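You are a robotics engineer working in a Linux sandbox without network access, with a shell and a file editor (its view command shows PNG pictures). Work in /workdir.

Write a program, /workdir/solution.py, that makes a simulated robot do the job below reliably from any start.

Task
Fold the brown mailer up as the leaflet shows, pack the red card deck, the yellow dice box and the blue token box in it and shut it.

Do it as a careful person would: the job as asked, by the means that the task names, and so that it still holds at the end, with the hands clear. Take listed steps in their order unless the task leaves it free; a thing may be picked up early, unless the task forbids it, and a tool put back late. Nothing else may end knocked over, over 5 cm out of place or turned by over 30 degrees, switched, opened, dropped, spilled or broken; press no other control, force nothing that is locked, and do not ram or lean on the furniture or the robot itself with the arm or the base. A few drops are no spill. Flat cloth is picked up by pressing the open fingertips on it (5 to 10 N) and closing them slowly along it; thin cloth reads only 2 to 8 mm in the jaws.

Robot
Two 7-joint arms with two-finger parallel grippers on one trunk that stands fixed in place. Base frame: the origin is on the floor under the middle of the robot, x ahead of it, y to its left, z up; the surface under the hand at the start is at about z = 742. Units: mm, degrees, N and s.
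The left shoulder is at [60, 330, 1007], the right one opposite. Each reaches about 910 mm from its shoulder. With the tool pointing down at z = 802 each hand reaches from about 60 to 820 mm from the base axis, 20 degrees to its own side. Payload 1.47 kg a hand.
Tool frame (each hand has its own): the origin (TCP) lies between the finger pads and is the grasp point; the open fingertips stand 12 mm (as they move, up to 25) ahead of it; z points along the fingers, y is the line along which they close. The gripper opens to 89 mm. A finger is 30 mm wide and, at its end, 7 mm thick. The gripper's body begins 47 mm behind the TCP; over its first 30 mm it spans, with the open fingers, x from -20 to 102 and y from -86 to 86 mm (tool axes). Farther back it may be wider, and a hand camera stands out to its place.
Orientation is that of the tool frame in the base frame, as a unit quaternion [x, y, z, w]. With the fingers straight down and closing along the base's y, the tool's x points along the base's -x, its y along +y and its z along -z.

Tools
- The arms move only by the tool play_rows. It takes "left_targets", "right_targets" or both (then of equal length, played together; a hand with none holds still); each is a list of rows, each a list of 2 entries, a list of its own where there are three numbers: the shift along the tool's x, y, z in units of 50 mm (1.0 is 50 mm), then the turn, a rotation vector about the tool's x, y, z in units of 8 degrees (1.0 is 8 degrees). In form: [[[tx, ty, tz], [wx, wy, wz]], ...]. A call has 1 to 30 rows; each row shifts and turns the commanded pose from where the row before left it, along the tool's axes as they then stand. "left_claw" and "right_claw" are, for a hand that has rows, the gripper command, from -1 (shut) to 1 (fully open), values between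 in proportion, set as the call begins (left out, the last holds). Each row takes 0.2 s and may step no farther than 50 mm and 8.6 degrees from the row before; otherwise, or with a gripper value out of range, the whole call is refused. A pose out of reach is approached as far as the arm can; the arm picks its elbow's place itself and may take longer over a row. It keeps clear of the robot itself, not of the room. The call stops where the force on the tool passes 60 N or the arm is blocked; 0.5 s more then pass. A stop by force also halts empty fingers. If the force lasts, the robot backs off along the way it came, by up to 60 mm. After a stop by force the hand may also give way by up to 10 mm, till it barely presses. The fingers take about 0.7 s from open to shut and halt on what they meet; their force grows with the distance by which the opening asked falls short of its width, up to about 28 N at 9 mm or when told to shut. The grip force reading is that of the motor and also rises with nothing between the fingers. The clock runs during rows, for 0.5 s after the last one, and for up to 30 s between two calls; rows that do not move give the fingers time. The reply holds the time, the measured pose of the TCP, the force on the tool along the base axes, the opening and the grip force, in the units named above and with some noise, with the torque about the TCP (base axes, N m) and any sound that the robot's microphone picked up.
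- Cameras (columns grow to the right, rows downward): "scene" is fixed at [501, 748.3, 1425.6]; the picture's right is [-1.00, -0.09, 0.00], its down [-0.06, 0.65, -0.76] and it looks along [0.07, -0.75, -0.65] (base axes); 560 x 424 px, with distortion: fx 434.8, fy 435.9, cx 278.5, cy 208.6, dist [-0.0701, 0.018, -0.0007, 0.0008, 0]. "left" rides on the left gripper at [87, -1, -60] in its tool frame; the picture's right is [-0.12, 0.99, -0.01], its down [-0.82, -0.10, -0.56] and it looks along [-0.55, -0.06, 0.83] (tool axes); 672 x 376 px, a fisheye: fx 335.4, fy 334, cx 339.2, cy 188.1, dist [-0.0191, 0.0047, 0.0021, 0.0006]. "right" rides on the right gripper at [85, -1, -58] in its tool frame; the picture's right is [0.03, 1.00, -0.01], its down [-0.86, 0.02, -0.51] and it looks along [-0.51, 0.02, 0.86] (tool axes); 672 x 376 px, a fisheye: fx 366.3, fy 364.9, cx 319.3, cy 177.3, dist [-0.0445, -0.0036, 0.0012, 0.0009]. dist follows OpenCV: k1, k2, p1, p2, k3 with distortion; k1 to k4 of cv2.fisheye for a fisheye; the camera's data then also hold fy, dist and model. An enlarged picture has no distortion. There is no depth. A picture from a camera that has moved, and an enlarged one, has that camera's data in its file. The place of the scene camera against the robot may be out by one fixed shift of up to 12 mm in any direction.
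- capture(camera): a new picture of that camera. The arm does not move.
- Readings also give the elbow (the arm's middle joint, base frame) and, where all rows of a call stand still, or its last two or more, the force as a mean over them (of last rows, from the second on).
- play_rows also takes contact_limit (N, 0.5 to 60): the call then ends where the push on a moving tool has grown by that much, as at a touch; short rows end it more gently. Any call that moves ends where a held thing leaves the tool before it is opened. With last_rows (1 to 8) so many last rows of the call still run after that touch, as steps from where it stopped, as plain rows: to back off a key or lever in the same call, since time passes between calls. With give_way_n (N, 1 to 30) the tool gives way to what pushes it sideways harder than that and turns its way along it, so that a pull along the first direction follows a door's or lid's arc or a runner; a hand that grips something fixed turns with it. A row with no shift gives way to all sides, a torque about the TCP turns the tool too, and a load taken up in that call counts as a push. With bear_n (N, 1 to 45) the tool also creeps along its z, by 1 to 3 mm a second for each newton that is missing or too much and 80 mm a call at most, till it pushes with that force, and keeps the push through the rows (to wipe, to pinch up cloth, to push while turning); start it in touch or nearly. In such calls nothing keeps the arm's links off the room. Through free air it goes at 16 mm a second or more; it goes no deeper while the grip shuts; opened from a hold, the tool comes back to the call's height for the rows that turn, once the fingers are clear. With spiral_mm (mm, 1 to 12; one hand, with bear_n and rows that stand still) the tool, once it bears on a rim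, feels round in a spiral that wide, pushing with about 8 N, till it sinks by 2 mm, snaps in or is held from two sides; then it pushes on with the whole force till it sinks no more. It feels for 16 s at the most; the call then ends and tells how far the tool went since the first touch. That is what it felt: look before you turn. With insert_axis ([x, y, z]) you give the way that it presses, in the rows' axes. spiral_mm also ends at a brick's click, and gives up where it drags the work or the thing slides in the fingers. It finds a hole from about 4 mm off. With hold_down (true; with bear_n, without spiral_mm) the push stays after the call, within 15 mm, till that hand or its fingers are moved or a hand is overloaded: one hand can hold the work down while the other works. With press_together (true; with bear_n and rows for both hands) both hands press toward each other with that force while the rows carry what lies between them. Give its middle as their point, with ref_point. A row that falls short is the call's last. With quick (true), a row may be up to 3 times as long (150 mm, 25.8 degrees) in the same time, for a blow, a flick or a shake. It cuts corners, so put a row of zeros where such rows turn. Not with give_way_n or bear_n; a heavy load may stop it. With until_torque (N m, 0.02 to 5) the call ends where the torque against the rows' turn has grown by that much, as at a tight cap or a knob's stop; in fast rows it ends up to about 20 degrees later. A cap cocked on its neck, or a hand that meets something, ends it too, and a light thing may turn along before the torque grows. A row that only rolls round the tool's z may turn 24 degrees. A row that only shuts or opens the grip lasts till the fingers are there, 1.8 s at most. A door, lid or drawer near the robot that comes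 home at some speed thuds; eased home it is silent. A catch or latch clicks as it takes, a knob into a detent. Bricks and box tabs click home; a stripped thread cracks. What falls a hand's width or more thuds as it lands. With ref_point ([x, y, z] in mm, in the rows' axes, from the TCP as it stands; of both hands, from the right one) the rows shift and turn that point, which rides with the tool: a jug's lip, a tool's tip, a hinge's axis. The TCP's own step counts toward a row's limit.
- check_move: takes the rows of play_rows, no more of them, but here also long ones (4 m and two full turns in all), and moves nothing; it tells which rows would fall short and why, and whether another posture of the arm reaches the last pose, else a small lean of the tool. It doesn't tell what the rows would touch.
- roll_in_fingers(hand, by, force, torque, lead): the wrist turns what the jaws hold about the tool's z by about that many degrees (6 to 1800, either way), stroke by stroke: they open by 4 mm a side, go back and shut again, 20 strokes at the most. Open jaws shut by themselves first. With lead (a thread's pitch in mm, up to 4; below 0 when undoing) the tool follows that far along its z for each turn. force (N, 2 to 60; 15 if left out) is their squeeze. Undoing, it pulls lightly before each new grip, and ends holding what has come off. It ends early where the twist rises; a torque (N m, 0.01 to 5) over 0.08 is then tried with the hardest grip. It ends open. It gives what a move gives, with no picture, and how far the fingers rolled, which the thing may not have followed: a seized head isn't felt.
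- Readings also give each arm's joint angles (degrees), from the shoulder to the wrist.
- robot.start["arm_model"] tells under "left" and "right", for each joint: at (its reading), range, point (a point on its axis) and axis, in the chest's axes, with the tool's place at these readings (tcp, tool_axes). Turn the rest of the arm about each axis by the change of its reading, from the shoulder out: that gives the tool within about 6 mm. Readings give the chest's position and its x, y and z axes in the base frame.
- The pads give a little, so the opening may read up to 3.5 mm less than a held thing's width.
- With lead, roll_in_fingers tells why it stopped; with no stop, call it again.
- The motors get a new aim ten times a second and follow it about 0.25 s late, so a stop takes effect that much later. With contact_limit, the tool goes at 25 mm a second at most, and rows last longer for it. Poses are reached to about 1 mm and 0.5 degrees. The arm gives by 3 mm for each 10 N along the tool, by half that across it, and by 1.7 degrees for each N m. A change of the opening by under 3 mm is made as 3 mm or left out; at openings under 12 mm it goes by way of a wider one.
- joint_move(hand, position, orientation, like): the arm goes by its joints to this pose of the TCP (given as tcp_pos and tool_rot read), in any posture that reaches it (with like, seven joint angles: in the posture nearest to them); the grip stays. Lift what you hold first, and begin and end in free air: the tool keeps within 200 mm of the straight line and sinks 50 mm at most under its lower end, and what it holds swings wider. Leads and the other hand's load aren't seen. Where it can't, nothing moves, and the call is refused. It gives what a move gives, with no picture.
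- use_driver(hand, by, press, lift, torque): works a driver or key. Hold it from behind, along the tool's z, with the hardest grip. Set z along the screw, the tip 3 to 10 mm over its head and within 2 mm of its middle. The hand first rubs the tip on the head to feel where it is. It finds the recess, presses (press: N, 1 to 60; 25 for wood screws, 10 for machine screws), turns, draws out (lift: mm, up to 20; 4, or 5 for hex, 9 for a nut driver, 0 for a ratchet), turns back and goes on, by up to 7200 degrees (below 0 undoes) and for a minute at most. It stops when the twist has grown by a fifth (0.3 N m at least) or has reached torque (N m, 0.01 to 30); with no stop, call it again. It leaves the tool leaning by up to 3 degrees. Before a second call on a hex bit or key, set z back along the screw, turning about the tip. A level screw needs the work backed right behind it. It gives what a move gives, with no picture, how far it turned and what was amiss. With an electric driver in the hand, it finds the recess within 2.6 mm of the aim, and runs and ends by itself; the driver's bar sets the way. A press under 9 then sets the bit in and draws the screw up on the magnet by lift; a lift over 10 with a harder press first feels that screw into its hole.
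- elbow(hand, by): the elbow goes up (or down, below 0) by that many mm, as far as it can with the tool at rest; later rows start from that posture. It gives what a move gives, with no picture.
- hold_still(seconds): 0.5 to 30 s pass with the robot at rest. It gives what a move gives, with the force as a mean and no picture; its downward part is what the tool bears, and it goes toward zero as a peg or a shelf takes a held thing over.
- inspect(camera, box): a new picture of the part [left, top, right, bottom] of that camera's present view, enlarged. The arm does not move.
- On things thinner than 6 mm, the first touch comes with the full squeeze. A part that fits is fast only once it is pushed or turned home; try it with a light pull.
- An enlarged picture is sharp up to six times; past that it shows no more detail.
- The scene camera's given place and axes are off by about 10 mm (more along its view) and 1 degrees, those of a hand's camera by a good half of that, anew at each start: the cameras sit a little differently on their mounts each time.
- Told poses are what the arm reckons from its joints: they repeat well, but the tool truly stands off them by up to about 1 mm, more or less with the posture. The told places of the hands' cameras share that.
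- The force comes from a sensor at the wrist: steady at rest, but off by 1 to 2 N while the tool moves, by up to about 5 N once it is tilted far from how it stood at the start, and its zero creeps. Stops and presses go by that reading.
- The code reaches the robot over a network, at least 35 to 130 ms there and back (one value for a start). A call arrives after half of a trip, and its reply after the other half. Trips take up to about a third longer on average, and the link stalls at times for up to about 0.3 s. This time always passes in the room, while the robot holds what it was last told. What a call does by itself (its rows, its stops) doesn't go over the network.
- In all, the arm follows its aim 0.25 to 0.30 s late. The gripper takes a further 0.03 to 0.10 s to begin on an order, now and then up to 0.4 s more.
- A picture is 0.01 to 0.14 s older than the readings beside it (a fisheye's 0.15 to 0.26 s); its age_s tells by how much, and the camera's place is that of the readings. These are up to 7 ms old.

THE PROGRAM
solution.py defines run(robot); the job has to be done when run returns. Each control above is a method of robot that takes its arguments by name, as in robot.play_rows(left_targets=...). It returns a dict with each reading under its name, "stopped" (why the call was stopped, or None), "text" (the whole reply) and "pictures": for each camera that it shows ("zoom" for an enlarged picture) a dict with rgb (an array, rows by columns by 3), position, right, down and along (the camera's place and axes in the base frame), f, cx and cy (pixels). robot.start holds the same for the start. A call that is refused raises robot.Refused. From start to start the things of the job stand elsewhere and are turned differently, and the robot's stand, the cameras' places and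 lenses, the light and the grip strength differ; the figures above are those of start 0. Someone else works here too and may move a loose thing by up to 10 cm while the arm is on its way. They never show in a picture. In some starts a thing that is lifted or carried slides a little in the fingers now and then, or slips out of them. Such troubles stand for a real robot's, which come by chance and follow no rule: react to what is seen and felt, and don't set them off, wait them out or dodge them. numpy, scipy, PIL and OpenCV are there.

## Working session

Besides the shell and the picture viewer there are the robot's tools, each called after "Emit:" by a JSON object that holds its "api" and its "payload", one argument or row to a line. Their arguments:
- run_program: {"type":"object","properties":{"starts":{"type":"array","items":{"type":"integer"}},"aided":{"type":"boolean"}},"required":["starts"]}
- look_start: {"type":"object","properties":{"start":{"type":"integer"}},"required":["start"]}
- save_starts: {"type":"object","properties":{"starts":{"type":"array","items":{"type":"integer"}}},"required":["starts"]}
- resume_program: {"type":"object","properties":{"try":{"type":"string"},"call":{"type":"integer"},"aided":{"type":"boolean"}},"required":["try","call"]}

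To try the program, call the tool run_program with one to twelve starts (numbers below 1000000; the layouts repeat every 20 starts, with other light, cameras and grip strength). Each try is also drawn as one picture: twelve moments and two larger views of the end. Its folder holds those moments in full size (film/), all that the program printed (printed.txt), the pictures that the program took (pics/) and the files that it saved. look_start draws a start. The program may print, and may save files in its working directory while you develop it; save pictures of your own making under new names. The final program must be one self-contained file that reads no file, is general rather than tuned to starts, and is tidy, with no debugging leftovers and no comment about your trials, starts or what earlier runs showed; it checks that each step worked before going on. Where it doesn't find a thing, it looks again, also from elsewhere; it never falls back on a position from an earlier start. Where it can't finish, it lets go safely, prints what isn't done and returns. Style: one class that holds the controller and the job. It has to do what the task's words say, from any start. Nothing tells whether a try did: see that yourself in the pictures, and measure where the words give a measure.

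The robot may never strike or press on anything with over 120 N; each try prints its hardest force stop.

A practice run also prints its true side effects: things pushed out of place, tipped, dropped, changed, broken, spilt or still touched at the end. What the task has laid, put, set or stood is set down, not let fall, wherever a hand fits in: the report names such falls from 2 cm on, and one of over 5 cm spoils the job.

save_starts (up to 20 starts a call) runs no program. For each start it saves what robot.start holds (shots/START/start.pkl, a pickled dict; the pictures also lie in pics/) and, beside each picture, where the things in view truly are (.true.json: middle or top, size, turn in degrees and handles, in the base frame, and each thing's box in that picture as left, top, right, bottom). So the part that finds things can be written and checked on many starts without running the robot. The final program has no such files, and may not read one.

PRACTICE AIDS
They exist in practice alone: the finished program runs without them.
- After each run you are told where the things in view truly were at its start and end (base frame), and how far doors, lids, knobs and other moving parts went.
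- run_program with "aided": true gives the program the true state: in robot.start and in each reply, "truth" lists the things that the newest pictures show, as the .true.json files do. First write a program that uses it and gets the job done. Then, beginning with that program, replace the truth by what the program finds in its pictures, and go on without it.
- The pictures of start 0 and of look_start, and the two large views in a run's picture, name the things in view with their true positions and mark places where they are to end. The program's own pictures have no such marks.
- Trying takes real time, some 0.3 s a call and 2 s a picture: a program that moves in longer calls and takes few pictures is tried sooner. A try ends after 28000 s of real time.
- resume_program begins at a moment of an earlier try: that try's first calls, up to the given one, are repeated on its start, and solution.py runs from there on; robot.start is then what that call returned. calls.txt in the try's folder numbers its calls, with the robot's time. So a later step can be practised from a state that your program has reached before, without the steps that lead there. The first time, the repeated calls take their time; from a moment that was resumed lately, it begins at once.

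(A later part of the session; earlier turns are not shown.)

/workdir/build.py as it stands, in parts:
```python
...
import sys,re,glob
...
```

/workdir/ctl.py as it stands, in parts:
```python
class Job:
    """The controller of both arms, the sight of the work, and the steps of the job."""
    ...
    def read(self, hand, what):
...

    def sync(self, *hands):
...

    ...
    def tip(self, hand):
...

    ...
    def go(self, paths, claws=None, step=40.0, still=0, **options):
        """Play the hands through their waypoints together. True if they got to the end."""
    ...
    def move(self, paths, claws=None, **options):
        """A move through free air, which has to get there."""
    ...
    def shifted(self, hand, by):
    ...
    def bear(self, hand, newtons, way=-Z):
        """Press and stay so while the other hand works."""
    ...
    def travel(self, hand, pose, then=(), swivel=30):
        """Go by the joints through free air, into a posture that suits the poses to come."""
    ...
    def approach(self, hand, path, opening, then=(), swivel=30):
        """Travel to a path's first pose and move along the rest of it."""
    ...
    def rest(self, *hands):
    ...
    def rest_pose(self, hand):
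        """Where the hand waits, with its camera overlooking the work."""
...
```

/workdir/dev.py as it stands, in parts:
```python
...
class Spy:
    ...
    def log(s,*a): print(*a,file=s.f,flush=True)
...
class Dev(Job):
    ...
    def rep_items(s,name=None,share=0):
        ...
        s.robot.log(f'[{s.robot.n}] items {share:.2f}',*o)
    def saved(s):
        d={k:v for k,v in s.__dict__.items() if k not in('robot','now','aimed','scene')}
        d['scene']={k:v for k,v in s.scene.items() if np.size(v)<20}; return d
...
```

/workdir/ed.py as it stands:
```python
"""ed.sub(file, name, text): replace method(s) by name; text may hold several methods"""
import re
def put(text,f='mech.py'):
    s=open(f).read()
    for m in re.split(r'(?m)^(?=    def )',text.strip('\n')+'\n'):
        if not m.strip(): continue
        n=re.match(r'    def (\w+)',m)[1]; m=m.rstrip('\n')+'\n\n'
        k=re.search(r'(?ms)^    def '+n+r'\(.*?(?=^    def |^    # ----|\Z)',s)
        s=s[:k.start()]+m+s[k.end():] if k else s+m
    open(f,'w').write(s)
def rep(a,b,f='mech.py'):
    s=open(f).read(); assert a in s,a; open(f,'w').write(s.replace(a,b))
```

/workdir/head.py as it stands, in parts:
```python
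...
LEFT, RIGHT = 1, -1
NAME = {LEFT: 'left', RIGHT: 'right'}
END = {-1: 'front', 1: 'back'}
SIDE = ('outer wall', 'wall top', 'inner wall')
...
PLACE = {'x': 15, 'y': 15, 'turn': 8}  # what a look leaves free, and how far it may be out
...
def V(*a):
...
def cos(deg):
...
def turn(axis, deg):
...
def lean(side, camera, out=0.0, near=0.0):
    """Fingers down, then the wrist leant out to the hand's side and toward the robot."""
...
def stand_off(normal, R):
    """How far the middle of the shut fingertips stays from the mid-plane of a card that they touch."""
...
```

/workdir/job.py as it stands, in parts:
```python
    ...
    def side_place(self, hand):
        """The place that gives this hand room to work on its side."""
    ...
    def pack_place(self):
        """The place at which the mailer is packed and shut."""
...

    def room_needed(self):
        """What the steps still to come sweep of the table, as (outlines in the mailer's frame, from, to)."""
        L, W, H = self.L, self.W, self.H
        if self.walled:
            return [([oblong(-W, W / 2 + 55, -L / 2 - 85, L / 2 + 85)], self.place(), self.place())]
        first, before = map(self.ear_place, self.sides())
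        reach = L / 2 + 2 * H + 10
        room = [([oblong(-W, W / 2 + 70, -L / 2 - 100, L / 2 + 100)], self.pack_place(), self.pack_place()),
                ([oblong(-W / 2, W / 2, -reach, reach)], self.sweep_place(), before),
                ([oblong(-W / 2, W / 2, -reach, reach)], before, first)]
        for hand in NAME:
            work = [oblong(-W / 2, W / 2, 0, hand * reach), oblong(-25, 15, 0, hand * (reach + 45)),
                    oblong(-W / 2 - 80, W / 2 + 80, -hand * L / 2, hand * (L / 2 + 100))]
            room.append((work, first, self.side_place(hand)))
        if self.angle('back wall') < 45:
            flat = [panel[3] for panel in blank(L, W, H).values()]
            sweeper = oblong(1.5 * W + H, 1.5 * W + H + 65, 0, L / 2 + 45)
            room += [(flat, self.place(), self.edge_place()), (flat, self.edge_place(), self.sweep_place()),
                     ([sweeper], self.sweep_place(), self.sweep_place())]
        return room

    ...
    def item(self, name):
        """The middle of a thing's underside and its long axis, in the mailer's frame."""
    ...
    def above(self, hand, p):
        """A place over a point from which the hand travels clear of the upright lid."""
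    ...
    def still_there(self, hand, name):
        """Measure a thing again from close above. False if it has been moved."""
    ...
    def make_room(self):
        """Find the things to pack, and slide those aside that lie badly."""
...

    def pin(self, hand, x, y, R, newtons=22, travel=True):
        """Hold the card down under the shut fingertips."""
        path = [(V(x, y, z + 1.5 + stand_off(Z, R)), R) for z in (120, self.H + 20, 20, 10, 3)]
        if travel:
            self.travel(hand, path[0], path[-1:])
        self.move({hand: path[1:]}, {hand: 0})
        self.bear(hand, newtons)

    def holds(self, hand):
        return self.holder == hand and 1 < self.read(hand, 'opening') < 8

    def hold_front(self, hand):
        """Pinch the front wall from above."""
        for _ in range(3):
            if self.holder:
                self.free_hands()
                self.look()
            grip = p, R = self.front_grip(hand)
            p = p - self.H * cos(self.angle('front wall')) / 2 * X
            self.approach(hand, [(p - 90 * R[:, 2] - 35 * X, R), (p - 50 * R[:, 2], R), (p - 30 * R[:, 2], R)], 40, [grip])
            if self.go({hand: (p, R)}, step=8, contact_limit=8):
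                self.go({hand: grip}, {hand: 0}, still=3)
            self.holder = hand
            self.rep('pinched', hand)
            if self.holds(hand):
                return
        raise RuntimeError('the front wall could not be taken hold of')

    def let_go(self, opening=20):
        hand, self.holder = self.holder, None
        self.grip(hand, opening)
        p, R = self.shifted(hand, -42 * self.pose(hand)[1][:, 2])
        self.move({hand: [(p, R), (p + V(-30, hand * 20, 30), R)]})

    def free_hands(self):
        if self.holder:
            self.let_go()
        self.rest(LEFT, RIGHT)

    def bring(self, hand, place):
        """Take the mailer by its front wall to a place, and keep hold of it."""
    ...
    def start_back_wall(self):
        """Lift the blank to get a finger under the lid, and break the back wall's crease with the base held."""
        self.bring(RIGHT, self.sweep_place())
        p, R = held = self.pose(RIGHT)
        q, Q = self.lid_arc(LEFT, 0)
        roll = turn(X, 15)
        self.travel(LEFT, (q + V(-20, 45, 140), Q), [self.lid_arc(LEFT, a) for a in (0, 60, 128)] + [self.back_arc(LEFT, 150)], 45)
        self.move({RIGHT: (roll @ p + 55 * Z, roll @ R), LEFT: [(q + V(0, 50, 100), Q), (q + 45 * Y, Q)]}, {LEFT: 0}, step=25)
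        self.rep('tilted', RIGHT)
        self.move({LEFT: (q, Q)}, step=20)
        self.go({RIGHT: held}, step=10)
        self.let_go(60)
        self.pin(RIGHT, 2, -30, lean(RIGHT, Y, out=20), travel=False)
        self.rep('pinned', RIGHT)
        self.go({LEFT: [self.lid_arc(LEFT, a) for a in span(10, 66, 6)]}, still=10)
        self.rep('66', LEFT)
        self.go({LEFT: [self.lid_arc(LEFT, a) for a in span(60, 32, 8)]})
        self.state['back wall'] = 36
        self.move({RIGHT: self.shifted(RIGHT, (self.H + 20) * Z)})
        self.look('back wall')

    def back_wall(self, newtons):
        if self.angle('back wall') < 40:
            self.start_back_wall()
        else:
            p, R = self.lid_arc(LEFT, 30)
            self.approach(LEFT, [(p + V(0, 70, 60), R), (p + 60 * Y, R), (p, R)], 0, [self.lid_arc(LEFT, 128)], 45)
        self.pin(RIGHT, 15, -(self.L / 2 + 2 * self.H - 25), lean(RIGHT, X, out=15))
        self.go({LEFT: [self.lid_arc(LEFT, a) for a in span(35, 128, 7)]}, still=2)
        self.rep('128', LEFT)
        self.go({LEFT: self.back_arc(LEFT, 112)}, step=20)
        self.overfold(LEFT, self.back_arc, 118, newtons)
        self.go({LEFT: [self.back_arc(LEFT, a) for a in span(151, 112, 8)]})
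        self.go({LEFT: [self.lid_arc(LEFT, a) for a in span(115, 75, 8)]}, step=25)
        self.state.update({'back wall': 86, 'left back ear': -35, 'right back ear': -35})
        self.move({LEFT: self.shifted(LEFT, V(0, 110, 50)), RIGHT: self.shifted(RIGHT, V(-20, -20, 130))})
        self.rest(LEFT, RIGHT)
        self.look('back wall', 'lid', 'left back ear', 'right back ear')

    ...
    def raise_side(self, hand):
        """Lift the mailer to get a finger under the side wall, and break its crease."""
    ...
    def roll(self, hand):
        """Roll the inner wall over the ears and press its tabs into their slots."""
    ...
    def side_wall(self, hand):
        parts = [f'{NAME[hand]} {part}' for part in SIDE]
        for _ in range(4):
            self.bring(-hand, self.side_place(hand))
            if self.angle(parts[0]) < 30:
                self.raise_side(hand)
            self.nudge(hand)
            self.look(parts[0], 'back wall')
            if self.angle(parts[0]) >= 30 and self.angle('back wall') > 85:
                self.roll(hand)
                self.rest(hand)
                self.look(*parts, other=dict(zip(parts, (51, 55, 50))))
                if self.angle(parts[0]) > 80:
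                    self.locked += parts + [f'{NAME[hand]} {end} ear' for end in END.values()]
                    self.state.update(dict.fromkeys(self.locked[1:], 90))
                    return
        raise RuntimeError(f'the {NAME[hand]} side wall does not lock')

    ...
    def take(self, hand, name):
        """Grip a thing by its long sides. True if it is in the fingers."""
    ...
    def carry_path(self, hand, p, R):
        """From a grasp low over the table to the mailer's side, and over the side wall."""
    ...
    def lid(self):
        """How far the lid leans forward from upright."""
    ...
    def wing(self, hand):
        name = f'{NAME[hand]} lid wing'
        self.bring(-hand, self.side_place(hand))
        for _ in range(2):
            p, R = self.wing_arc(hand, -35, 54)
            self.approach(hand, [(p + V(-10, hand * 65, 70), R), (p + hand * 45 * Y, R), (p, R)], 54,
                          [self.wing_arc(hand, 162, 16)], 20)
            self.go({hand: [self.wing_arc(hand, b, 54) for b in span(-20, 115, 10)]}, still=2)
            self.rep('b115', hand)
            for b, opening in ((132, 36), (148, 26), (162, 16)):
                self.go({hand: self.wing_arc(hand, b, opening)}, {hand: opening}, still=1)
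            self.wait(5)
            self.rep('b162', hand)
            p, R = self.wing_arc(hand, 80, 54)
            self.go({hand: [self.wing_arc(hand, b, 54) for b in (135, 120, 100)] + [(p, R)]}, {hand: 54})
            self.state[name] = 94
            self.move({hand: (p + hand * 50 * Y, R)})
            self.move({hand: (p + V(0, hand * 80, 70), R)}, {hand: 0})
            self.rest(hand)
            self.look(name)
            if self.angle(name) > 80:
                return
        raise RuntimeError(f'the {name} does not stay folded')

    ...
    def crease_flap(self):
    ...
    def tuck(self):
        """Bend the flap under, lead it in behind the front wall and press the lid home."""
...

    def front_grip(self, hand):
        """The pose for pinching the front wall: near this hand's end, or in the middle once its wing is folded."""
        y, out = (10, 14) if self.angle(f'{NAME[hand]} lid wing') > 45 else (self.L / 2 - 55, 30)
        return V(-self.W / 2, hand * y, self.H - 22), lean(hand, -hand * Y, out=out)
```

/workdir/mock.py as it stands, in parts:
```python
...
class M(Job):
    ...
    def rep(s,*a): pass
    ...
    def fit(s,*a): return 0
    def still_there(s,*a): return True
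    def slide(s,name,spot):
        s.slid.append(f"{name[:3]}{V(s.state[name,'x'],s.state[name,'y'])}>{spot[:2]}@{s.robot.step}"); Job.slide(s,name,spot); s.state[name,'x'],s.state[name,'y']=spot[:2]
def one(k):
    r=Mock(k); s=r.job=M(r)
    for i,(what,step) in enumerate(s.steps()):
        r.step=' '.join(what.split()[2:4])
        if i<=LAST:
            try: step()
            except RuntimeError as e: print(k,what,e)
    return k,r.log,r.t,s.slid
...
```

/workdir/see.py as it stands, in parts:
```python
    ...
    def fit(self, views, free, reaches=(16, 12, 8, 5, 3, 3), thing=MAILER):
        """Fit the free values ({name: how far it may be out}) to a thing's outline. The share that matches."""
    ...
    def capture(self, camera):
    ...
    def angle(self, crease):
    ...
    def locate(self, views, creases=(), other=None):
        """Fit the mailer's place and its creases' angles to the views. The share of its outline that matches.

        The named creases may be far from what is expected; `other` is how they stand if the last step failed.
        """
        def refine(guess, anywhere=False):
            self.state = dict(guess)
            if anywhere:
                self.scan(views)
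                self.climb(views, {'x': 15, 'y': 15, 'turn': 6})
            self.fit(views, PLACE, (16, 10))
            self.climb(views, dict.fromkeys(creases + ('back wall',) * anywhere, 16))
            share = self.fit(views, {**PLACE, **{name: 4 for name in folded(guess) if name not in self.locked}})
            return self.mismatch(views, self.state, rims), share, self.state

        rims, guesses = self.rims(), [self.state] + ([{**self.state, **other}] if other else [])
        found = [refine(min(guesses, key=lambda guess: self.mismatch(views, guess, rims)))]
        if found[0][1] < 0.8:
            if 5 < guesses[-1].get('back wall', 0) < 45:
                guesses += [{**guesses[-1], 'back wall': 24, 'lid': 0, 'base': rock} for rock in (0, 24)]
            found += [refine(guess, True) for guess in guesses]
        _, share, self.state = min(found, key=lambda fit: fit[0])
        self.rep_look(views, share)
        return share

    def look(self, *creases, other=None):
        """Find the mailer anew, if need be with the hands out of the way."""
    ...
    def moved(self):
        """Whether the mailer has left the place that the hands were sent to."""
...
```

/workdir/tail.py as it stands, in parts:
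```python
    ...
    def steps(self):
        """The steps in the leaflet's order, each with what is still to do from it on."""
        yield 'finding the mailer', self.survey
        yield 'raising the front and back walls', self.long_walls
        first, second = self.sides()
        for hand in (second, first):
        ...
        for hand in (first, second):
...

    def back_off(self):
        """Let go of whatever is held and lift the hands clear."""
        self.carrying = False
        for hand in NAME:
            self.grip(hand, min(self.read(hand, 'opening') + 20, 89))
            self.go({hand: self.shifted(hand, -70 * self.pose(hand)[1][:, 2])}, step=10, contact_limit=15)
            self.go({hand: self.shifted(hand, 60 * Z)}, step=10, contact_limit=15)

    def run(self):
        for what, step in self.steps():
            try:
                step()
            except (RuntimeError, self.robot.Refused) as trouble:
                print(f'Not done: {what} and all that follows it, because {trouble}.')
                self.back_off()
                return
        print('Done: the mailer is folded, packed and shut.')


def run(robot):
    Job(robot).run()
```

```bash
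cd /workdir && cat > e.py <<'EOF'
from ed import put,rep
import re
rep("""                guesses += [{**guesses[-1], 'back wall': 24, 'lid': 0, 'base': rock} for rock in (0, 24)]""",
"""                guesses += [{**guesses[-1], 'back wall': a, 'lid': 0, 'base': rock} for a, rock in ((24, 0), (24, 24), (9, 9))]""",'see.py')
s=open('job.py').read()
i=s.index('    def front_grip'); fg=s[i:]; s=s[:i]
s=s.replace('    def holds(self',fg+'    def holds(self')
s=re.sub(r'(?ms)^    def nudge\(.*?(?=^    def )','''    def wing_grip(self, hand):
        """The pose for pinching the lid's spread wing from the side."""
        R = turn(Y, -self.lid()) @ turn(Z, hand * self.angle(f'{NAME[hand]} lid wing'))
        hinge = V(self.W / 2 + self.H * cos(self.angle('back wall')), hand * (self.L / 2 - 11.5), self.H + 1.5)
        return hinge + R @ V(0, hand * 28, 0.55 * self.W), R @ lean(hand, -hand * Y, out=68)

    def square(self, hand):
        """By the wing, set the back wall upright, so that its ear sits low, and the wing out of the side wall's way."""
        p, R = self.wing_grip(hand)
        self.approach(hand, [(p + V(-10, hand * 85, 70), R), (p + V(0, hand * 55, 15), R), (p, R)], 60, swivel=20)
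        self.state.update({'back wall': 90, 'lid': -5, f'{NAME[hand]} lid wing': -5})
        p, R = self.wing_grip(hand)
        self.go({hand: (p, R)}, {hand: 16}, step=10, still=2)
        self.go({hand: (p, R)}, {hand: 0}, still=5)
        self.rep('squared', hand)
        self.grip(hand, 24)
        self.move({hand: [(p + V(0, hand * 50, 15), R), (p + V(0, hand * 65, 40), R), (p + V(-30, hand * 75, 90), R)]})
        self.rep('left', hand)

''',s)
open('job.py','w').write(s)
put('''
    def pin(self, hand, x, y, R, newtons=22, travel=True):
        """Hold the card down under the shut fingertips."""
        path = [(V(x, y, z + 1.5 + stand_off(Z, R)), R) for z in (120, self.H + 20, 20, 10, 3)]
        if travel:
            self.travel(hand, path[0], path[-1:])
        self.move({hand: path[1:]}, {hand: 0})
        self.bear(hand, newtons)
        if self.moved():
            raise RuntimeError('the mailer is not where it was to be held')

    def holds(self, hand):
        """Whether the hand has the front wall in its fingers, at the right place."""
        in_place = np.abs(self.tip(hand) - self.front_grip(hand)[0]).max() < 14
        return self.holder == hand and 1 < self.read(hand, 'opening') < 8 and in_place

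    def hold_front(self, hand):
        """Pinch the front wall from above."""
        def astride():
            rock, crease = turn(Y, self.angle('base')), self.W / 2 * X
            return crease + rock @ (grip[0] - crease - self.H * cos(self.angle('front wall')) / 2 * X), rock @ grip[1]

        grip = self.front_grip(hand)
        for _ in range(4):
            self.free_hands()
            p, R = astride()
            self.travel(hand, (p - 90 * R[:, 2] - 35 * X, R), [grip])
            if self.moved():
                continue
            p, R = astride()
            self.move({hand: [(p - 50 * R[:, 2], R), (p - 30 * R[:, 2], R)]}, {hand: 40})
            if self.go({hand: (p, R)}, step=8, contact_limit=8):
                self.go({hand: [(p, R), grip]}, {hand: 0}, still=2)
                self.state.update({'base': 0, 'front wall': 90})
            self.holder = hand
            self.rep('pinched', hand)
            if self.holds(hand):
                return
        raise RuntimeError('the front wall could not be taken hold of')

    def bring(self, hand, place):
        """Take the mailer by its front wall to a place, and keep hold of it."""
        for _ in range(4):
            if not self.holds(hand):
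                self.hold_front(hand)
            elif self.stands_at(place):
                return
            pose = self.pose(hand)
            self.state.update(zip(PLACE, place))
            self.move({hand: pose, -hand: self.rest_pose(-hand)}, step=15)
            self.look()
        raise RuntimeError('the mailer does not follow the hand')

    def set_down(self):
        """Leave the mailer between the hands."""
        for _ in range(4):
            if not self.holder and self.stands_at(self.pack_place()):
                return
            self.bring(self.holder or (LEFT if self.state['turn'] < 0 else RIGHT), self.pack_place())
            self.free_hands()
            self.look()
        raise RuntimeError('the mailer does not stay where it is put')

    def place(self):
        return V(*[self.state[name] for name in PLACE])

    def side_wall(self, hand):
        parts = [f'{NAME[hand]} {part}' for part in SIDE]
        for _ in range(4):
            self.bring(-hand, self.side_place(hand))
            in_the_way = self.angle('back wall') > 85  # the wing is, as the side wall comes up
            if in_the_way:
                self.square(hand)
            if self.angle(parts[0]) < 25:
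                self.raise_side(hand)
            if not in_the_way:
                self.square(hand)
            self.look(parts[0], 'back wall')
            if self.holds(-hand) and self.angle(parts[0]) >= 25 and self.angle('back wall') > 85:
                self.roll(hand)
                self.rest(hand)
                self.look(*parts, other=dict(zip(parts, (51, 55, 50))))
                if self.angle(parts[0]) > 80:
                    self.locked += parts + [f'{NAME[hand]} {end} ear' for end in END.values()]
                    self.state.update(dict.fromkeys(self.locked[1:], 90))
                    return
        raise RuntimeError(f'the {NAME[hand]} side wall does not lock')

    def pack(self, name):
        """Lay one thing on the stack in the middle of the mailer."""
        for _ in range(6):
            if name in self.packed:
                return
            self.make_room()
            if not self.stands_at(self.pack_place()):
                self.set_down()
                continue
            hand = LEFT if self.state[name, 'y'] > 0 else RIGHT
            if self.take(hand, name) and self.lay_in(hand, name):
                self.packed.append(name)
            p, R = self.pose(hand)
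            self.move({hand: (self.above(hand, p), R)}, {hand: 0})
            self.rest(hand)
        raise RuntimeError(f'the {name} could not be packed')

    def lay_in(self, hand, name):
        """Carry the gripped thing into the mailer and set it down, close to the back wall. True if it lies there."""
        p, R = self.pose(hand)
        path = self.carry_path(hand, p, R)
        Q, width = path[-1][1], self.state[name, 'W']
        floor = 3 + sum(self.state[n, 'H'] for n in self.packed)
        x = self.W / 2 - max(3 + self.state[name, 'L'] / 2, 49)
        high, before = p[2] + self.H + 10, self.state
        self.carrying = True
        over = self.go({hand: path + [(V(x - 4, 0, high), Q)]}, still=2)
        if over and self.moved():  # the thing goes back to where it lay
            over, self.state = False, before
            self.go({hand: path[::-1]})
        if over:
            self.state.update(zip([(name, n) for n in (*PLACE, 'floor')],
                                  (*self.read(hand, 'tcp_pos')[:2], before['turn'], self.H + 10)))
            share = self.fit([self.capture(NAME[hand])], {(name, 'x'): 8, (name, 'y'): 2, (name, 'floor'): 2}, (30, 20, 10, 5), name)
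            self.rep_items(name, share)
            slid = np.clip(self.item(name)[0][0] - self.tip(hand)[0], -15, 15) if share > 0.1 else 0.0
            self.go({hand: (V(x - slid, 0, high), Q)})
        if self.read(hand, 'opening') > width - 6:
            self.go({hand: self.shifted(hand, (p[2] - 2 - self.pose(hand)[0][2]) * Z)}, step=5, contact_limit=5)
        self.rep('set', hand)
        self.carrying = False
        down = over and self.tip(hand)[2] < p[2] + floor + 8
        self.grip(hand, width + 8)
        self.move({hand: self.shifted(hand, (self.H + 15) * Z)})
        return down

    def steady(self, hand):
        """Bear on the top of the side wall, clear of the wing."""
        R = lean(hand, X, out=52)
        p = V(-5, hand * (self.L / 2 - 6), self.H + 9)
        self.approach(hand, [(p + V(-20, hand * 70, 90), R), (p + V(-10, hand * 40, 30), R), (p + 5 * Z, R)], 0)
        self.bear(hand, 22)
        self.rep('steady', hand)
        if self.moved():
            raise RuntimeError('the mailer is not where it was to be held')

    def shut(self):
        if self.angle('tuck flap') < 35:
            self.set_down()
        for _ in range(3):
            self.steady(RIGHT)
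            if self.angle('tuck flap') < 35:
                self.crease_flap()
            self.tuck()
            if self.lid() > 85:
                return
        raise RuntimeError('the lid does not stay shut')
''','job.py')
rep("""    def room_needed(self):""","""    def stands_at(self, place):
        return np.abs((self.place() - place) / (15, 15, 4)).max() < 1

    def room_needed(self):""",'job.py')
rep("L / 2 + 85)], self.place(), self.place())]","L / 2 + 85)], self.place(), self.pack_place())]",'job.py')
rep("""        self.state['back wall'] = 36
        self.move({RIGHT: self.shifted(RIGHT, (self.H + 20) * Z)})
        self.look('back wall')
""","""        self.state['back wall'] = 31
        self.move({RIGHT: self.shifted(RIGHT, (self.H + 20) * Z)})
""",'job.py')
rep("""        self.let_go(60)
""","""        self.let_go(60)
        self.state.update({'back wall': max(self.angle('back wall'), 8), 'lid': 5})
""",'job.py')
rep("""        self.look('back wall', 'lid', 'left back ear', 'right back ear')""",
"""        self.look('back wall', 'left back ear', 'right back ear', other={'back wall': 24, 'left back ear': 0, 'right back ear': 0})""",'job.py')
rep("""        self.bring(-hand, self.side_place(hand))
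        for _ in range(2):
            p, R = self.wing_arc""","""        for _ in range(3):
            if self.angle(name) > 80:
                return
            self.bring(-hand, self.side_place(hand))
            p, R = self.wing_arc""",'job.py')
rep("""            self.look(name)
            if self.angle(name) > 80:
                return
""","""            self.look(name)
""",'job.py')
s=open('tail.py').read()
s=s[:s.index('    def back_off')]+'''    def back_off(self):
        """Let go of the mailer and lift the hands clear of it."""
        self.holder, self.carrying = None, False
        self.sync(LEFT, RIGHT)
        for hand in NAME:
            if self.tip(hand)[2] < 280:
                self.grip(hand, self.read(hand, 'opening') + 20)
                self.go({hand: self.shifted(hand, -70 * self.pose(hand)[1][:, 2])}, step=10, contact_limit=15)
                p, R = self.pose(hand)
                self.go({hand: (V(*p[:2], 280), R)}, {hand: 0}, step=20)

    def attempt(self, step):
        """Do a step; where it goes wrong, let go, look afresh and take it up again."""
        for tries_left in (2, 1, 0):
            try:
                return step()
            except (RuntimeError, self.robot.Refused):
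                self.rep_trouble()
                self.back_off()
                if not tries_left or self.edge is None:
                    raise
                self.rest(LEFT, RIGHT)
                self.look()

    def run(self):
        for what, step in self.steps():
            try:
                self.attempt(step)
            except (RuntimeError, self.robot.Refused) as trouble:
                print(f'Not done: {what} and all that follows it, because {trouble}.')
                return
        print('Done: the mailer is folded, packed and shut.')


def run(robot):
    Job(robot).run()
'''
open('tail.py','w').write(s)
rep("    def saved(s):","""    def rep_trouble(s):
        import traceback; s.robot.log(traceback.format_exc(-3)[-400:]); s.rep('RETRY',LEFT,RIGHT); s.robot.log(s.read(1,'joint angles'),s.read(-1,'joint angles'))
    def saved(s):""",'dev.py')
rep("try: step()","try: s.attempt(step)",'dev.py')
rep("    def still_there(s,*a): return True","    def still_there(s,*a): return True\n    def moved(s): return False",'mock.py')
EOF
python3 e.py && OMP_NUM_THREADS=1 python3 mock.py "range(20)" 99
```

```text
213 pin.move Rsing -2 [-73.   7.  96. 140.  27.  37. -96.] n=1 [9]
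338 front_wall.approach Llim -3 J4 n=3 [14, 5, 4]
338 front_wall.approach Ltab -5  n=20 [0, 1, 2, 3, 4, 5]
340 front_wall.go Ltab -5  n=20 [0, 1, 2, 3, 4, 5]
370 start_back_wall.move Ldis -5  n=1 [19]
396 back_wall.go Lsing -3 [ -67.    5.   90.  135.   52.   44. -104.] n=1 [0]
427 ear.approach Lcard -1 left front ear r8 n=4 [8, 9, 16, 17]
427 ear.approach Rcard -1 right front ear r8 n=4 [8, 9, 16, 17]
427 ear.approach Rwall -15  n=2 [2, 14]
433 ear.move Rwall -24  n=2 [2, 14]
469 raise_side.go Rsing -6 [ -75.    3.   88.  133.   15.   45. -165.] n=1 [16]
547 roll.move Lsing -5 [ -56.   -0.   83.  127.    0.   53. -153.] n=3 [14, 7, 4]
547 roll.move Rsing -3 [ -56.   -2.   83.  127.    2.   53. -155.] n=1 [15]
602 take.approach Lcard -8 left lid wing r9 n=1 [19]
676 wing.approach Lcard -2 left lid wing r8 n=5 [8, 9, 16, 17, 1]
676 wing.approach Rcard -2 right lid wing r8 n=5 [8, 9, 16, 17, 1]
711 crease_flap.approach Ldis -25  n=1 [7]
749 tuck.go Llim -5 J7 n=2 [15, 6]
```

```bash
cd /workdir && cat > e.py <<'EOF'
from ed import put,rep
import re
s=open('job.py').read()
s=re.sub(r'(?ms)^    def long_walls\(.*?(?=^    # ----)','''    def long_wall(self, name, fold, upright):
        """Fold the front or the back wall, harder each time, till it stays up."""
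        for newtons in (32, 42, 45):
            if self.angle(name) < upright:
                self.make_room()
                fold(newtons)
        if self.angle(name) < upright - 10:
            raise RuntimeError(f'the {name} does not stand')

''',s)
open('job.py','w').write(s)
rep("""        yield 'raising the front and back walls', self.long_walls
""","""        yield 'raising the front wall', lambda: self.long_wall('front wall', self.front_wall, 85)
        yield 'raising the back wall', lambda: self.long_wall('back wall', self.back_wall, 79)
""",'tail.py')
EOF
python3 e.py && OMP_NUM_THREADS=1 python3 mock.py "[0]" 99 && python3 build.py
```

```text
338 front_wall.approach Ltab -5  n=1 [0]
340 front_wall.go Ltab -5  n=1 [0]
396 back_wall.go Lsing -3 [ -67.    5.   90.  135.   52.   44. -104.] n=1 [0]
built 1513
```

Emit:
{"api": "run_program", "payload": {
  "starts": [17,1],
  "aided": true
}}

```text
start 17: the program ran to its end; ended at 273 s after 205 calls; force stops 1, the hardest at 60 N; side effects: order hangs over the edge; picture: runs/052_start17/film.png
truly, at the start (base frame, mm): brown mailer middle [566.0, 239.0, 732.0], turned -90.0 degrees; red card deck middle [739.0, 499.0, 739.0], turned 95.0 degrees; brown mailer inside top [570.0, 239.0, 734.0], turned -90.0 degrees; yellow dice box middle [832.0, 37.0, 739.0], turned -87.0 degrees; blue token box middle [657.0, -134.0, 739.0], turned 168.0 degrees; brown mailer left front ear middle [475.0, 364.0, 732.0], turned to -0.0 degrees (shut 90.0, open 0.0); brown mailer right inner wall middle [567.0, 17.0, 732.0], turned to 0.0 degrees (shut 90.0, open 0.0); brown mailer front wall middle [474.0, 239.0, 732.0], turned to -0.0 degrees (shut 90.0, open 0.0); brown mailer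 right wall top middle [566.0, 57.0, 732.0], turned to 0.0 degrees (shut 90.0, open 0.0); brown mailer right front ear middle [475.0, 113.0, 732.0], turned to -0.0 degrees (shut 90.0, open 0.0); brown mailer right outer wall middle [566.0, 97.0, 732.0], turned to -0.0 degrees (shut 90.0, open 0.0); brown mailer left outer wall middle [566.0, 380.0, 732.0], turned to -0.0 degrees (shut 90.0, open 0.0); brown mailer left wall top middle [565.0, 421.0, 732.0], turned to 0.0 degrees (shut 90.0, open 0.0); brown mailer left inner wall middle [565.0, 461.0, 732.0], turned to 0.0 degrees (shut 90.0, open 0.0); brown mailer right back ear middle [657.0, 113.0, 732.0], turned to 0.0 degrees (shut 90.0, open 0.0); brown mailer left back ear middle [657.0, 365.0, 732.0], turned to 0.0 degrees (shut 90.0, open 0.0)
truly, at the end (base frame, mm): brown mailer middle [340.0, 618.0, 732.0], turned -36.0 degrees; red card deck middle [658.0, 778.0, 739.0], turned -40.0 degrees; brown mailer inside top [342.0, 622.0, 734.0], turned -36.0 degrees; yellow dice box middle [556.0, 586.0, 739.0], turned -76.0 degrees; blue token box middle [684.0, -145.0, 739.0], turned 169.0 degrees; noodle cup middle [604.0, -327.0, 782.0], turned 161.0 degrees; brown mailer right front ear middle [394.0, 487.0, 766.0], turned to -35.3 degrees (shut 90.0, open 0.0); brown mailer right inner wall middle [519.0, 487.0, 732.0], turned to -0.0 degrees (shut 90.0, open 0.0); brown mailer right wall top middle [487.0, 511.0, 732.0], turned to 0.2 degrees (shut 90.0, open 0.0); brown mailer front wall middle [305.0, 570.0, 769.0], turned to 83.5 degrees (shut 90.0, open 0.0); brown mailer right outer wall middle [454.0, 535.0, 732.0], turned to -0.0 degrees (shut 90.0, open 0.0); brown mailer right back ear middle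 [495.0, 618.0, 732.0], turned to -0.0 degrees (shut 90.0, open 0.0)
truly, parts that move: brown mailer left front ear turns from 90 (shut) to 0 (open) degrees: -0 at the start, -70.2 to -0 on the way, -35.3 at the end; brown mailer right inner wall turns from 90 (shut) to 0 (open) degrees: 0 at the start, 0 to 0 on the way, -0 at the end; brown mailer front wall turns from 90 (shut) to 0 (open) degrees: -0 at the start, -0 to 159.3 on the way, 83.5 at the end; brown mailer right wall top turns from 90 (shut) to 0 (open) degrees: 0 at the start, 0 to 0.2 on the way, 0.2 at the end; brown mailer right front ear turns from 90 (shut) to 0 (open) degrees: -0 at the start, -70.2 to -0 on the way, -35.3 at the end; brown mailer right outer wall turns from 90 (shut) to 0 (open) degrees: -0 at the start, -0 to 0.2 on the way, -0 at the end; brown mailer left outer wall turns from 90 (shut) to 0 (open) degrees: -0 at the start, -0 to 0.2 on the way, 0.2 at the end; brown mailer left wall top turns from 90 (shut) to 0 (open) degrees: 0 at the start, 0 to 0.6 on the way, 0.5 at the end
TROUBLE 1 raising the front wall it found no way there; nothing moved
cpu 20

start 1: the program ran to its end; ended at 541 s after 392 calls; force stops 0; side effects: none; picture: runs/052_start1/film.png
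truly, at the start (base frame, mm): brown mailer middle [529.0, -87.0, 732.0], turned -93.0 degrees; red card deck middle [639.0, 283.0, 739.0], turned 34.0 degrees; brown mailer inside top [533.0, -88.0, 733.0], turned -93.0 degrees; yellow dice box middle [715.0, -290.0, 738.0], turned -2.0 degrees; blue token box middle [616.0, -442.0, 738.0], turned -3.0 degrees; brown mailer left front ear middle [446.0, 36.0, 732.0], turned to -0.0 degrees (shut 90.0, open 0.0); brown mailer right inner wall middle [517.0, -300.0, 732.0], turned to 0.0 degrees (shut 90.0, open 0.0); brown mailer front wall middle [439.0, -82.0, 732.0], turned to -0.0 degrees (shut 90.0, open 0.0); brown mailer left outer wall middle [536.0, 46.0, 732.0], turned to -0.0 degrees (shut 90.0, open 0.0); brown mailer left wall top middle [539.0, 86.0, 732.0], turned to 0.0 degrees (shut 90.0, open 0.0); brown mailer right wall top middle [519.0, -261.0, 732.0], turned to 0.0 degrees (shut 90.0, open 0.0); brown mailer left inner wall middle [541.0, 125.0, 732.0], turned to 0.0 degrees (shut 90.0, open 0.0); brown mailer right front ear middle [433.0, -200.0, 732.0], turned to -0.0 degrees (shut 90.0, open 0.0); brown mailer right outer wall middle [521.0, -221.0, 732.0], turned to -0.0 degrees (shut 90.0, open 0.0); brown mailer left back ear middle [625.0, 26.0, 732.0], turned to 0.0 degrees (shut 90.0, open 0.0); brown mailer right back ear middle [612.0, -210.0, 732.0], turned to 0.0 degrees (shut 90.0, open 0.0)
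truly, at the end (base frame, mm): brown mailer middle [510.0, -69.0, 732.0], turned -90.0 degrees; red card deck middle [513.0, -67.0, 742.0], turned -178.0 degrees; brown mailer inside top [514.0, -69.0, 733.0], turned -90.0 degrees; yellow dice box middle [715.0, -290.0, 738.0], turned -2.0 degrees; blue token box middle [616.0, -442.0, 738.0], turned -3.0 degrees; brown mailer left lid wing middle [566.0, 44.0, 857.0], turned to -1.2 degrees (shut 90.0, open 0.0); brown mailer right lid wing middle [568.0, -182.0, 857.0], turned to -1.2 degrees (shut 90.0, open 0.0); brown mailer tuck flap middle [569.0, -69.0, 943.0], turned to 1.0 degrees (shut 90.0, open 0.0); brown mailer left wall top middle [509.0, 25.0, 805.0], turned to 85.9 degrees (shut 90.0, open 0.0); brown mailer right wall top middle [511.0, -163.0, 805.0], turned to 86.4 degrees (shut 90.0, open 0.0); brown mailer lid middle [567.0, -69.0, 858.0], turned to -1.1 degrees (shut 90.0, open 0.0); brown mailer left outer wall middle [509.0, 28.0, 769.0], turned to 89.6 degrees (shut 90.0, open 0.0); brown mailer right outer wall middle [511.0, -167.0, 769.0], turned to 89.6 degrees (shut 90.0, open 0.0); brown mailer left inner wall middle [509.0, 21.0, 769.0], turned to 93.5 degrees (shut 90.0, open 0.0); brown mailer right inner wall middle [511.0, -159.0, 769.0], turned to 93.1 degrees (shut 90.0, open 0.0); brown mailer right back ear middle [541.0, -163.0, 767.0], turned to 89.5 degrees (shut 90.0, open 0.0)
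truly, parts that move: brown mailer left front ear turns from 90 (shut) to 0 (open) degrees: -0 at the start, -78.9 to 157.1 on the way, 89.5 at the end; brown mailer right inner wall turns from 90 (shut) to 0 (open) degrees: 0 at the start, 0 to 109.4 on the way, 93.1 at the end; brown mailer front wall turns from 90 (shut) to 0 (open) degrees: -0 at the start, -0 to 161.9 on the way, 89.9 at the end; brown mailer left outer wall turns from 90 (shut) to 0 (open) degrees: -0 at the start, -0.1 to 90.4 on the way, 89.6 at the end; brown mailer left wall top turns from 90 (shut) to 0 (open) degrees: 0 at the start, 0 to 98.4 on the way, 85.9 at the end; brown mailer right wall top turns from 90 (shut) to 0 (open) degrees: 0 at the start, -0.2 to 98.5 on the way, 86.4 at the end; brown mailer left inner wall turns from 90 (shut) to 0 (open) degrees: 0 at the start, 0 to 110.1 on the way, 93.5 at the end; brown mailer right front ear turns from 90 (shut) to 0 (open) degrees: -0 at the start, -78.9 to 153.7 on the way, 89.5 at the end
TROUBLE 8 packing the red card deck the red card deck was not found
cpu 26
```

```bash
cd /workdir; grep -v "items" runs/052_start17/log.txt | cut -c1-230 | sed -n '24,200p'
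```

```text
[96 129s] on item l:[173.3 258.9   4.6] f[-0.6 -0.4 -0.5] o0  M=[-0.8 -0.1  1.3] 0 t0
[97 130s] slid l:[135.3 251.1   1.6] f[2.7 0.1 6.2] o0  M=[-0.8 -0.1  1.3] 0 t0
[103 136s] LOOK 0.98 [566.7 239.1  -0. ] err[ 0.7  0.1 -0. ]
[104 136s] slide red card deck to [695.  480.  730.7]  M=[-0.7 -0.1  1.3] 0 t0
[110 146s] on item l:[ 91.4 208.9  15. ] f[-1.7 -0.6  4.5] o0  M=[-0.7 -0.1  1.3] 0 t0
[111 148s] slid l:[128.5 240.5  15.1] f[-2.  -1.6  6.9] o0  M=[-0.7 -0.1  1.3] 0 t0
[117 154s] LOOK 0.99 [566.6 239.2  -0. ] err[ 0.6  0.2 -0. ]
[123 158s] LOOK 0.99 [566.2 239.2   0.1] err[0.2 0.2 0.1]
[126 166s] dragged l:[  2.1 139.8 -12.5] f[ 2.4  3.9 11.9] o83  M=[12.2  3.1  1.3] 3 t0
   # 127 ['stopped in row 2 (left hand): the held thing left the tool; the commanded pose is now the measured o']
[135 175s] LOOK 0.99 [553.9 145.1  12.3] err[-0.1  0.1  0.3]
[140 178s] LOOK 0.99 [554.1 144.6  12.4] err[ 0.1 -0.4  0.4]
[143 184s] dragged r:[   1.5 -140.6   -8.1] f[ 2.7 -0.  13.2] o82  M=[4.  2.4 1.3] 0 t0
   # 144 ['stopped in row 2 (right hand): the held thing left the tool; the commanded pose is now the measured ']
[151 191s] LOOK 0.99 [546.3 143.2   9.3] err[0.3 0.2 0.3]
[158 200s] LOOK 0.98 [549.5 145.8   9.2] err[-0.5 -0.2  0.2]
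[161 211s] 80 l:[-76.9  29.1  57. ] f[-3.6  0.1 -4. ] o0 r:[ 41.1 -43.3   2.1] f[-1.6 -2.5 27.6] o0 FW=76 M=[4.8 1.5 1.3] -1 t0
[162 213s] 150 l:[-11.3  28.4  39.7] f[-8.4  2.4  6.8] o0 r:[ 41.2 -43.3   2.1] f[-0.9 -2.2 27.1] o0 FW=141 LFE=-11 RFE=-11 M=[4.8 1.5 1.3] -1 t0
   # 164 ['stopped (right hand): the force on the tool passed its limit at 60 N (the readings are from after th']
[164 216s] far l:[-1.  27.9 27.1] f[-11.3   4.5  12.5] o0 r:[ 41.8 -43.7   3.1] f[-0.8 -3.  28.6] o0 FW=157 LFE=-66 RFE=-66 M=[6.8 1.1 1.3] -2 t0
[172 228s] LOOK 0.97 [556.7 148.8   7. ] err[0.7 0.8 0. ] FW=85 LFE=-35 RFE=-36
[176 230s] LOOK 0.97 [556.8 148.8   7. ] err[0.8 0.8 0. ] FW=85 LFE=-35 RFE=-36
[177 230s] slide yellow dice box to [555.  585.  730.7] FW=85 LFE=-35 RFE=-35 M=[-0.9 -0.7  1.3] -0 t0
[183 241s] on item l:[ 110.1 -198.1   18.8] f[-1.1  1.1  4.1] o0 FW=85 RFE=-35 M=[-0.9 -0.7  1.3] -0 t0
[185 254s] slid l:[ 53.9 435.1  18.9] f[-0.5 -0.9  7.2] o0 FW=84 RFE=-35 M=[-157.6  492.3    1.3] 47 t0
[191 259s] LOOK 0.97 [341.6 619.2  53.6] err[ 1.6  1.2 -0.4] FW=83 LFE=-34 RFE=-35
Traceback (most recent call last):
  File "solution.py", line 1472, in f
    r=getattr(s.robot,name)(**kw); s.n+=1; s.note(r,name in('capture','inspect'))
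Refused: it found no way there; nothing moved

[199 271s] RETRY l:[-175.5 -214.2  319.9] f[-0.4 -0.3 -0.5] o0 r:[-610.2 -772.   330.1] f[-0.1 -0.1  0.6] o0 FW=84 RFE=-35 M=[-1.9  0.6  1.3] 0 t0
[-125.6   37.   138.5  121.9  -23.3   87.7 -145.5] [-58.9  26.1  65.9  81.8  -4.   85.3 -85.5]
[199 271s] TROUBLE it found no way there; nothing moved l:[-175.5 -214.2  319.9] f[-0.4 -0.3 -0.5] o0 r:[-610.2 -772.   330.1] f[-0.1 -0.1  0.6] o0 FW=84 RFE=-35 M=[-1.9  0.6  1.3] 0 t0
[-125.6   37.   138.5  121.9  -23.3   87.7 -145.5] [-58.9  26.1  65.9  81.8  -4.   85.3 -85.5]
```

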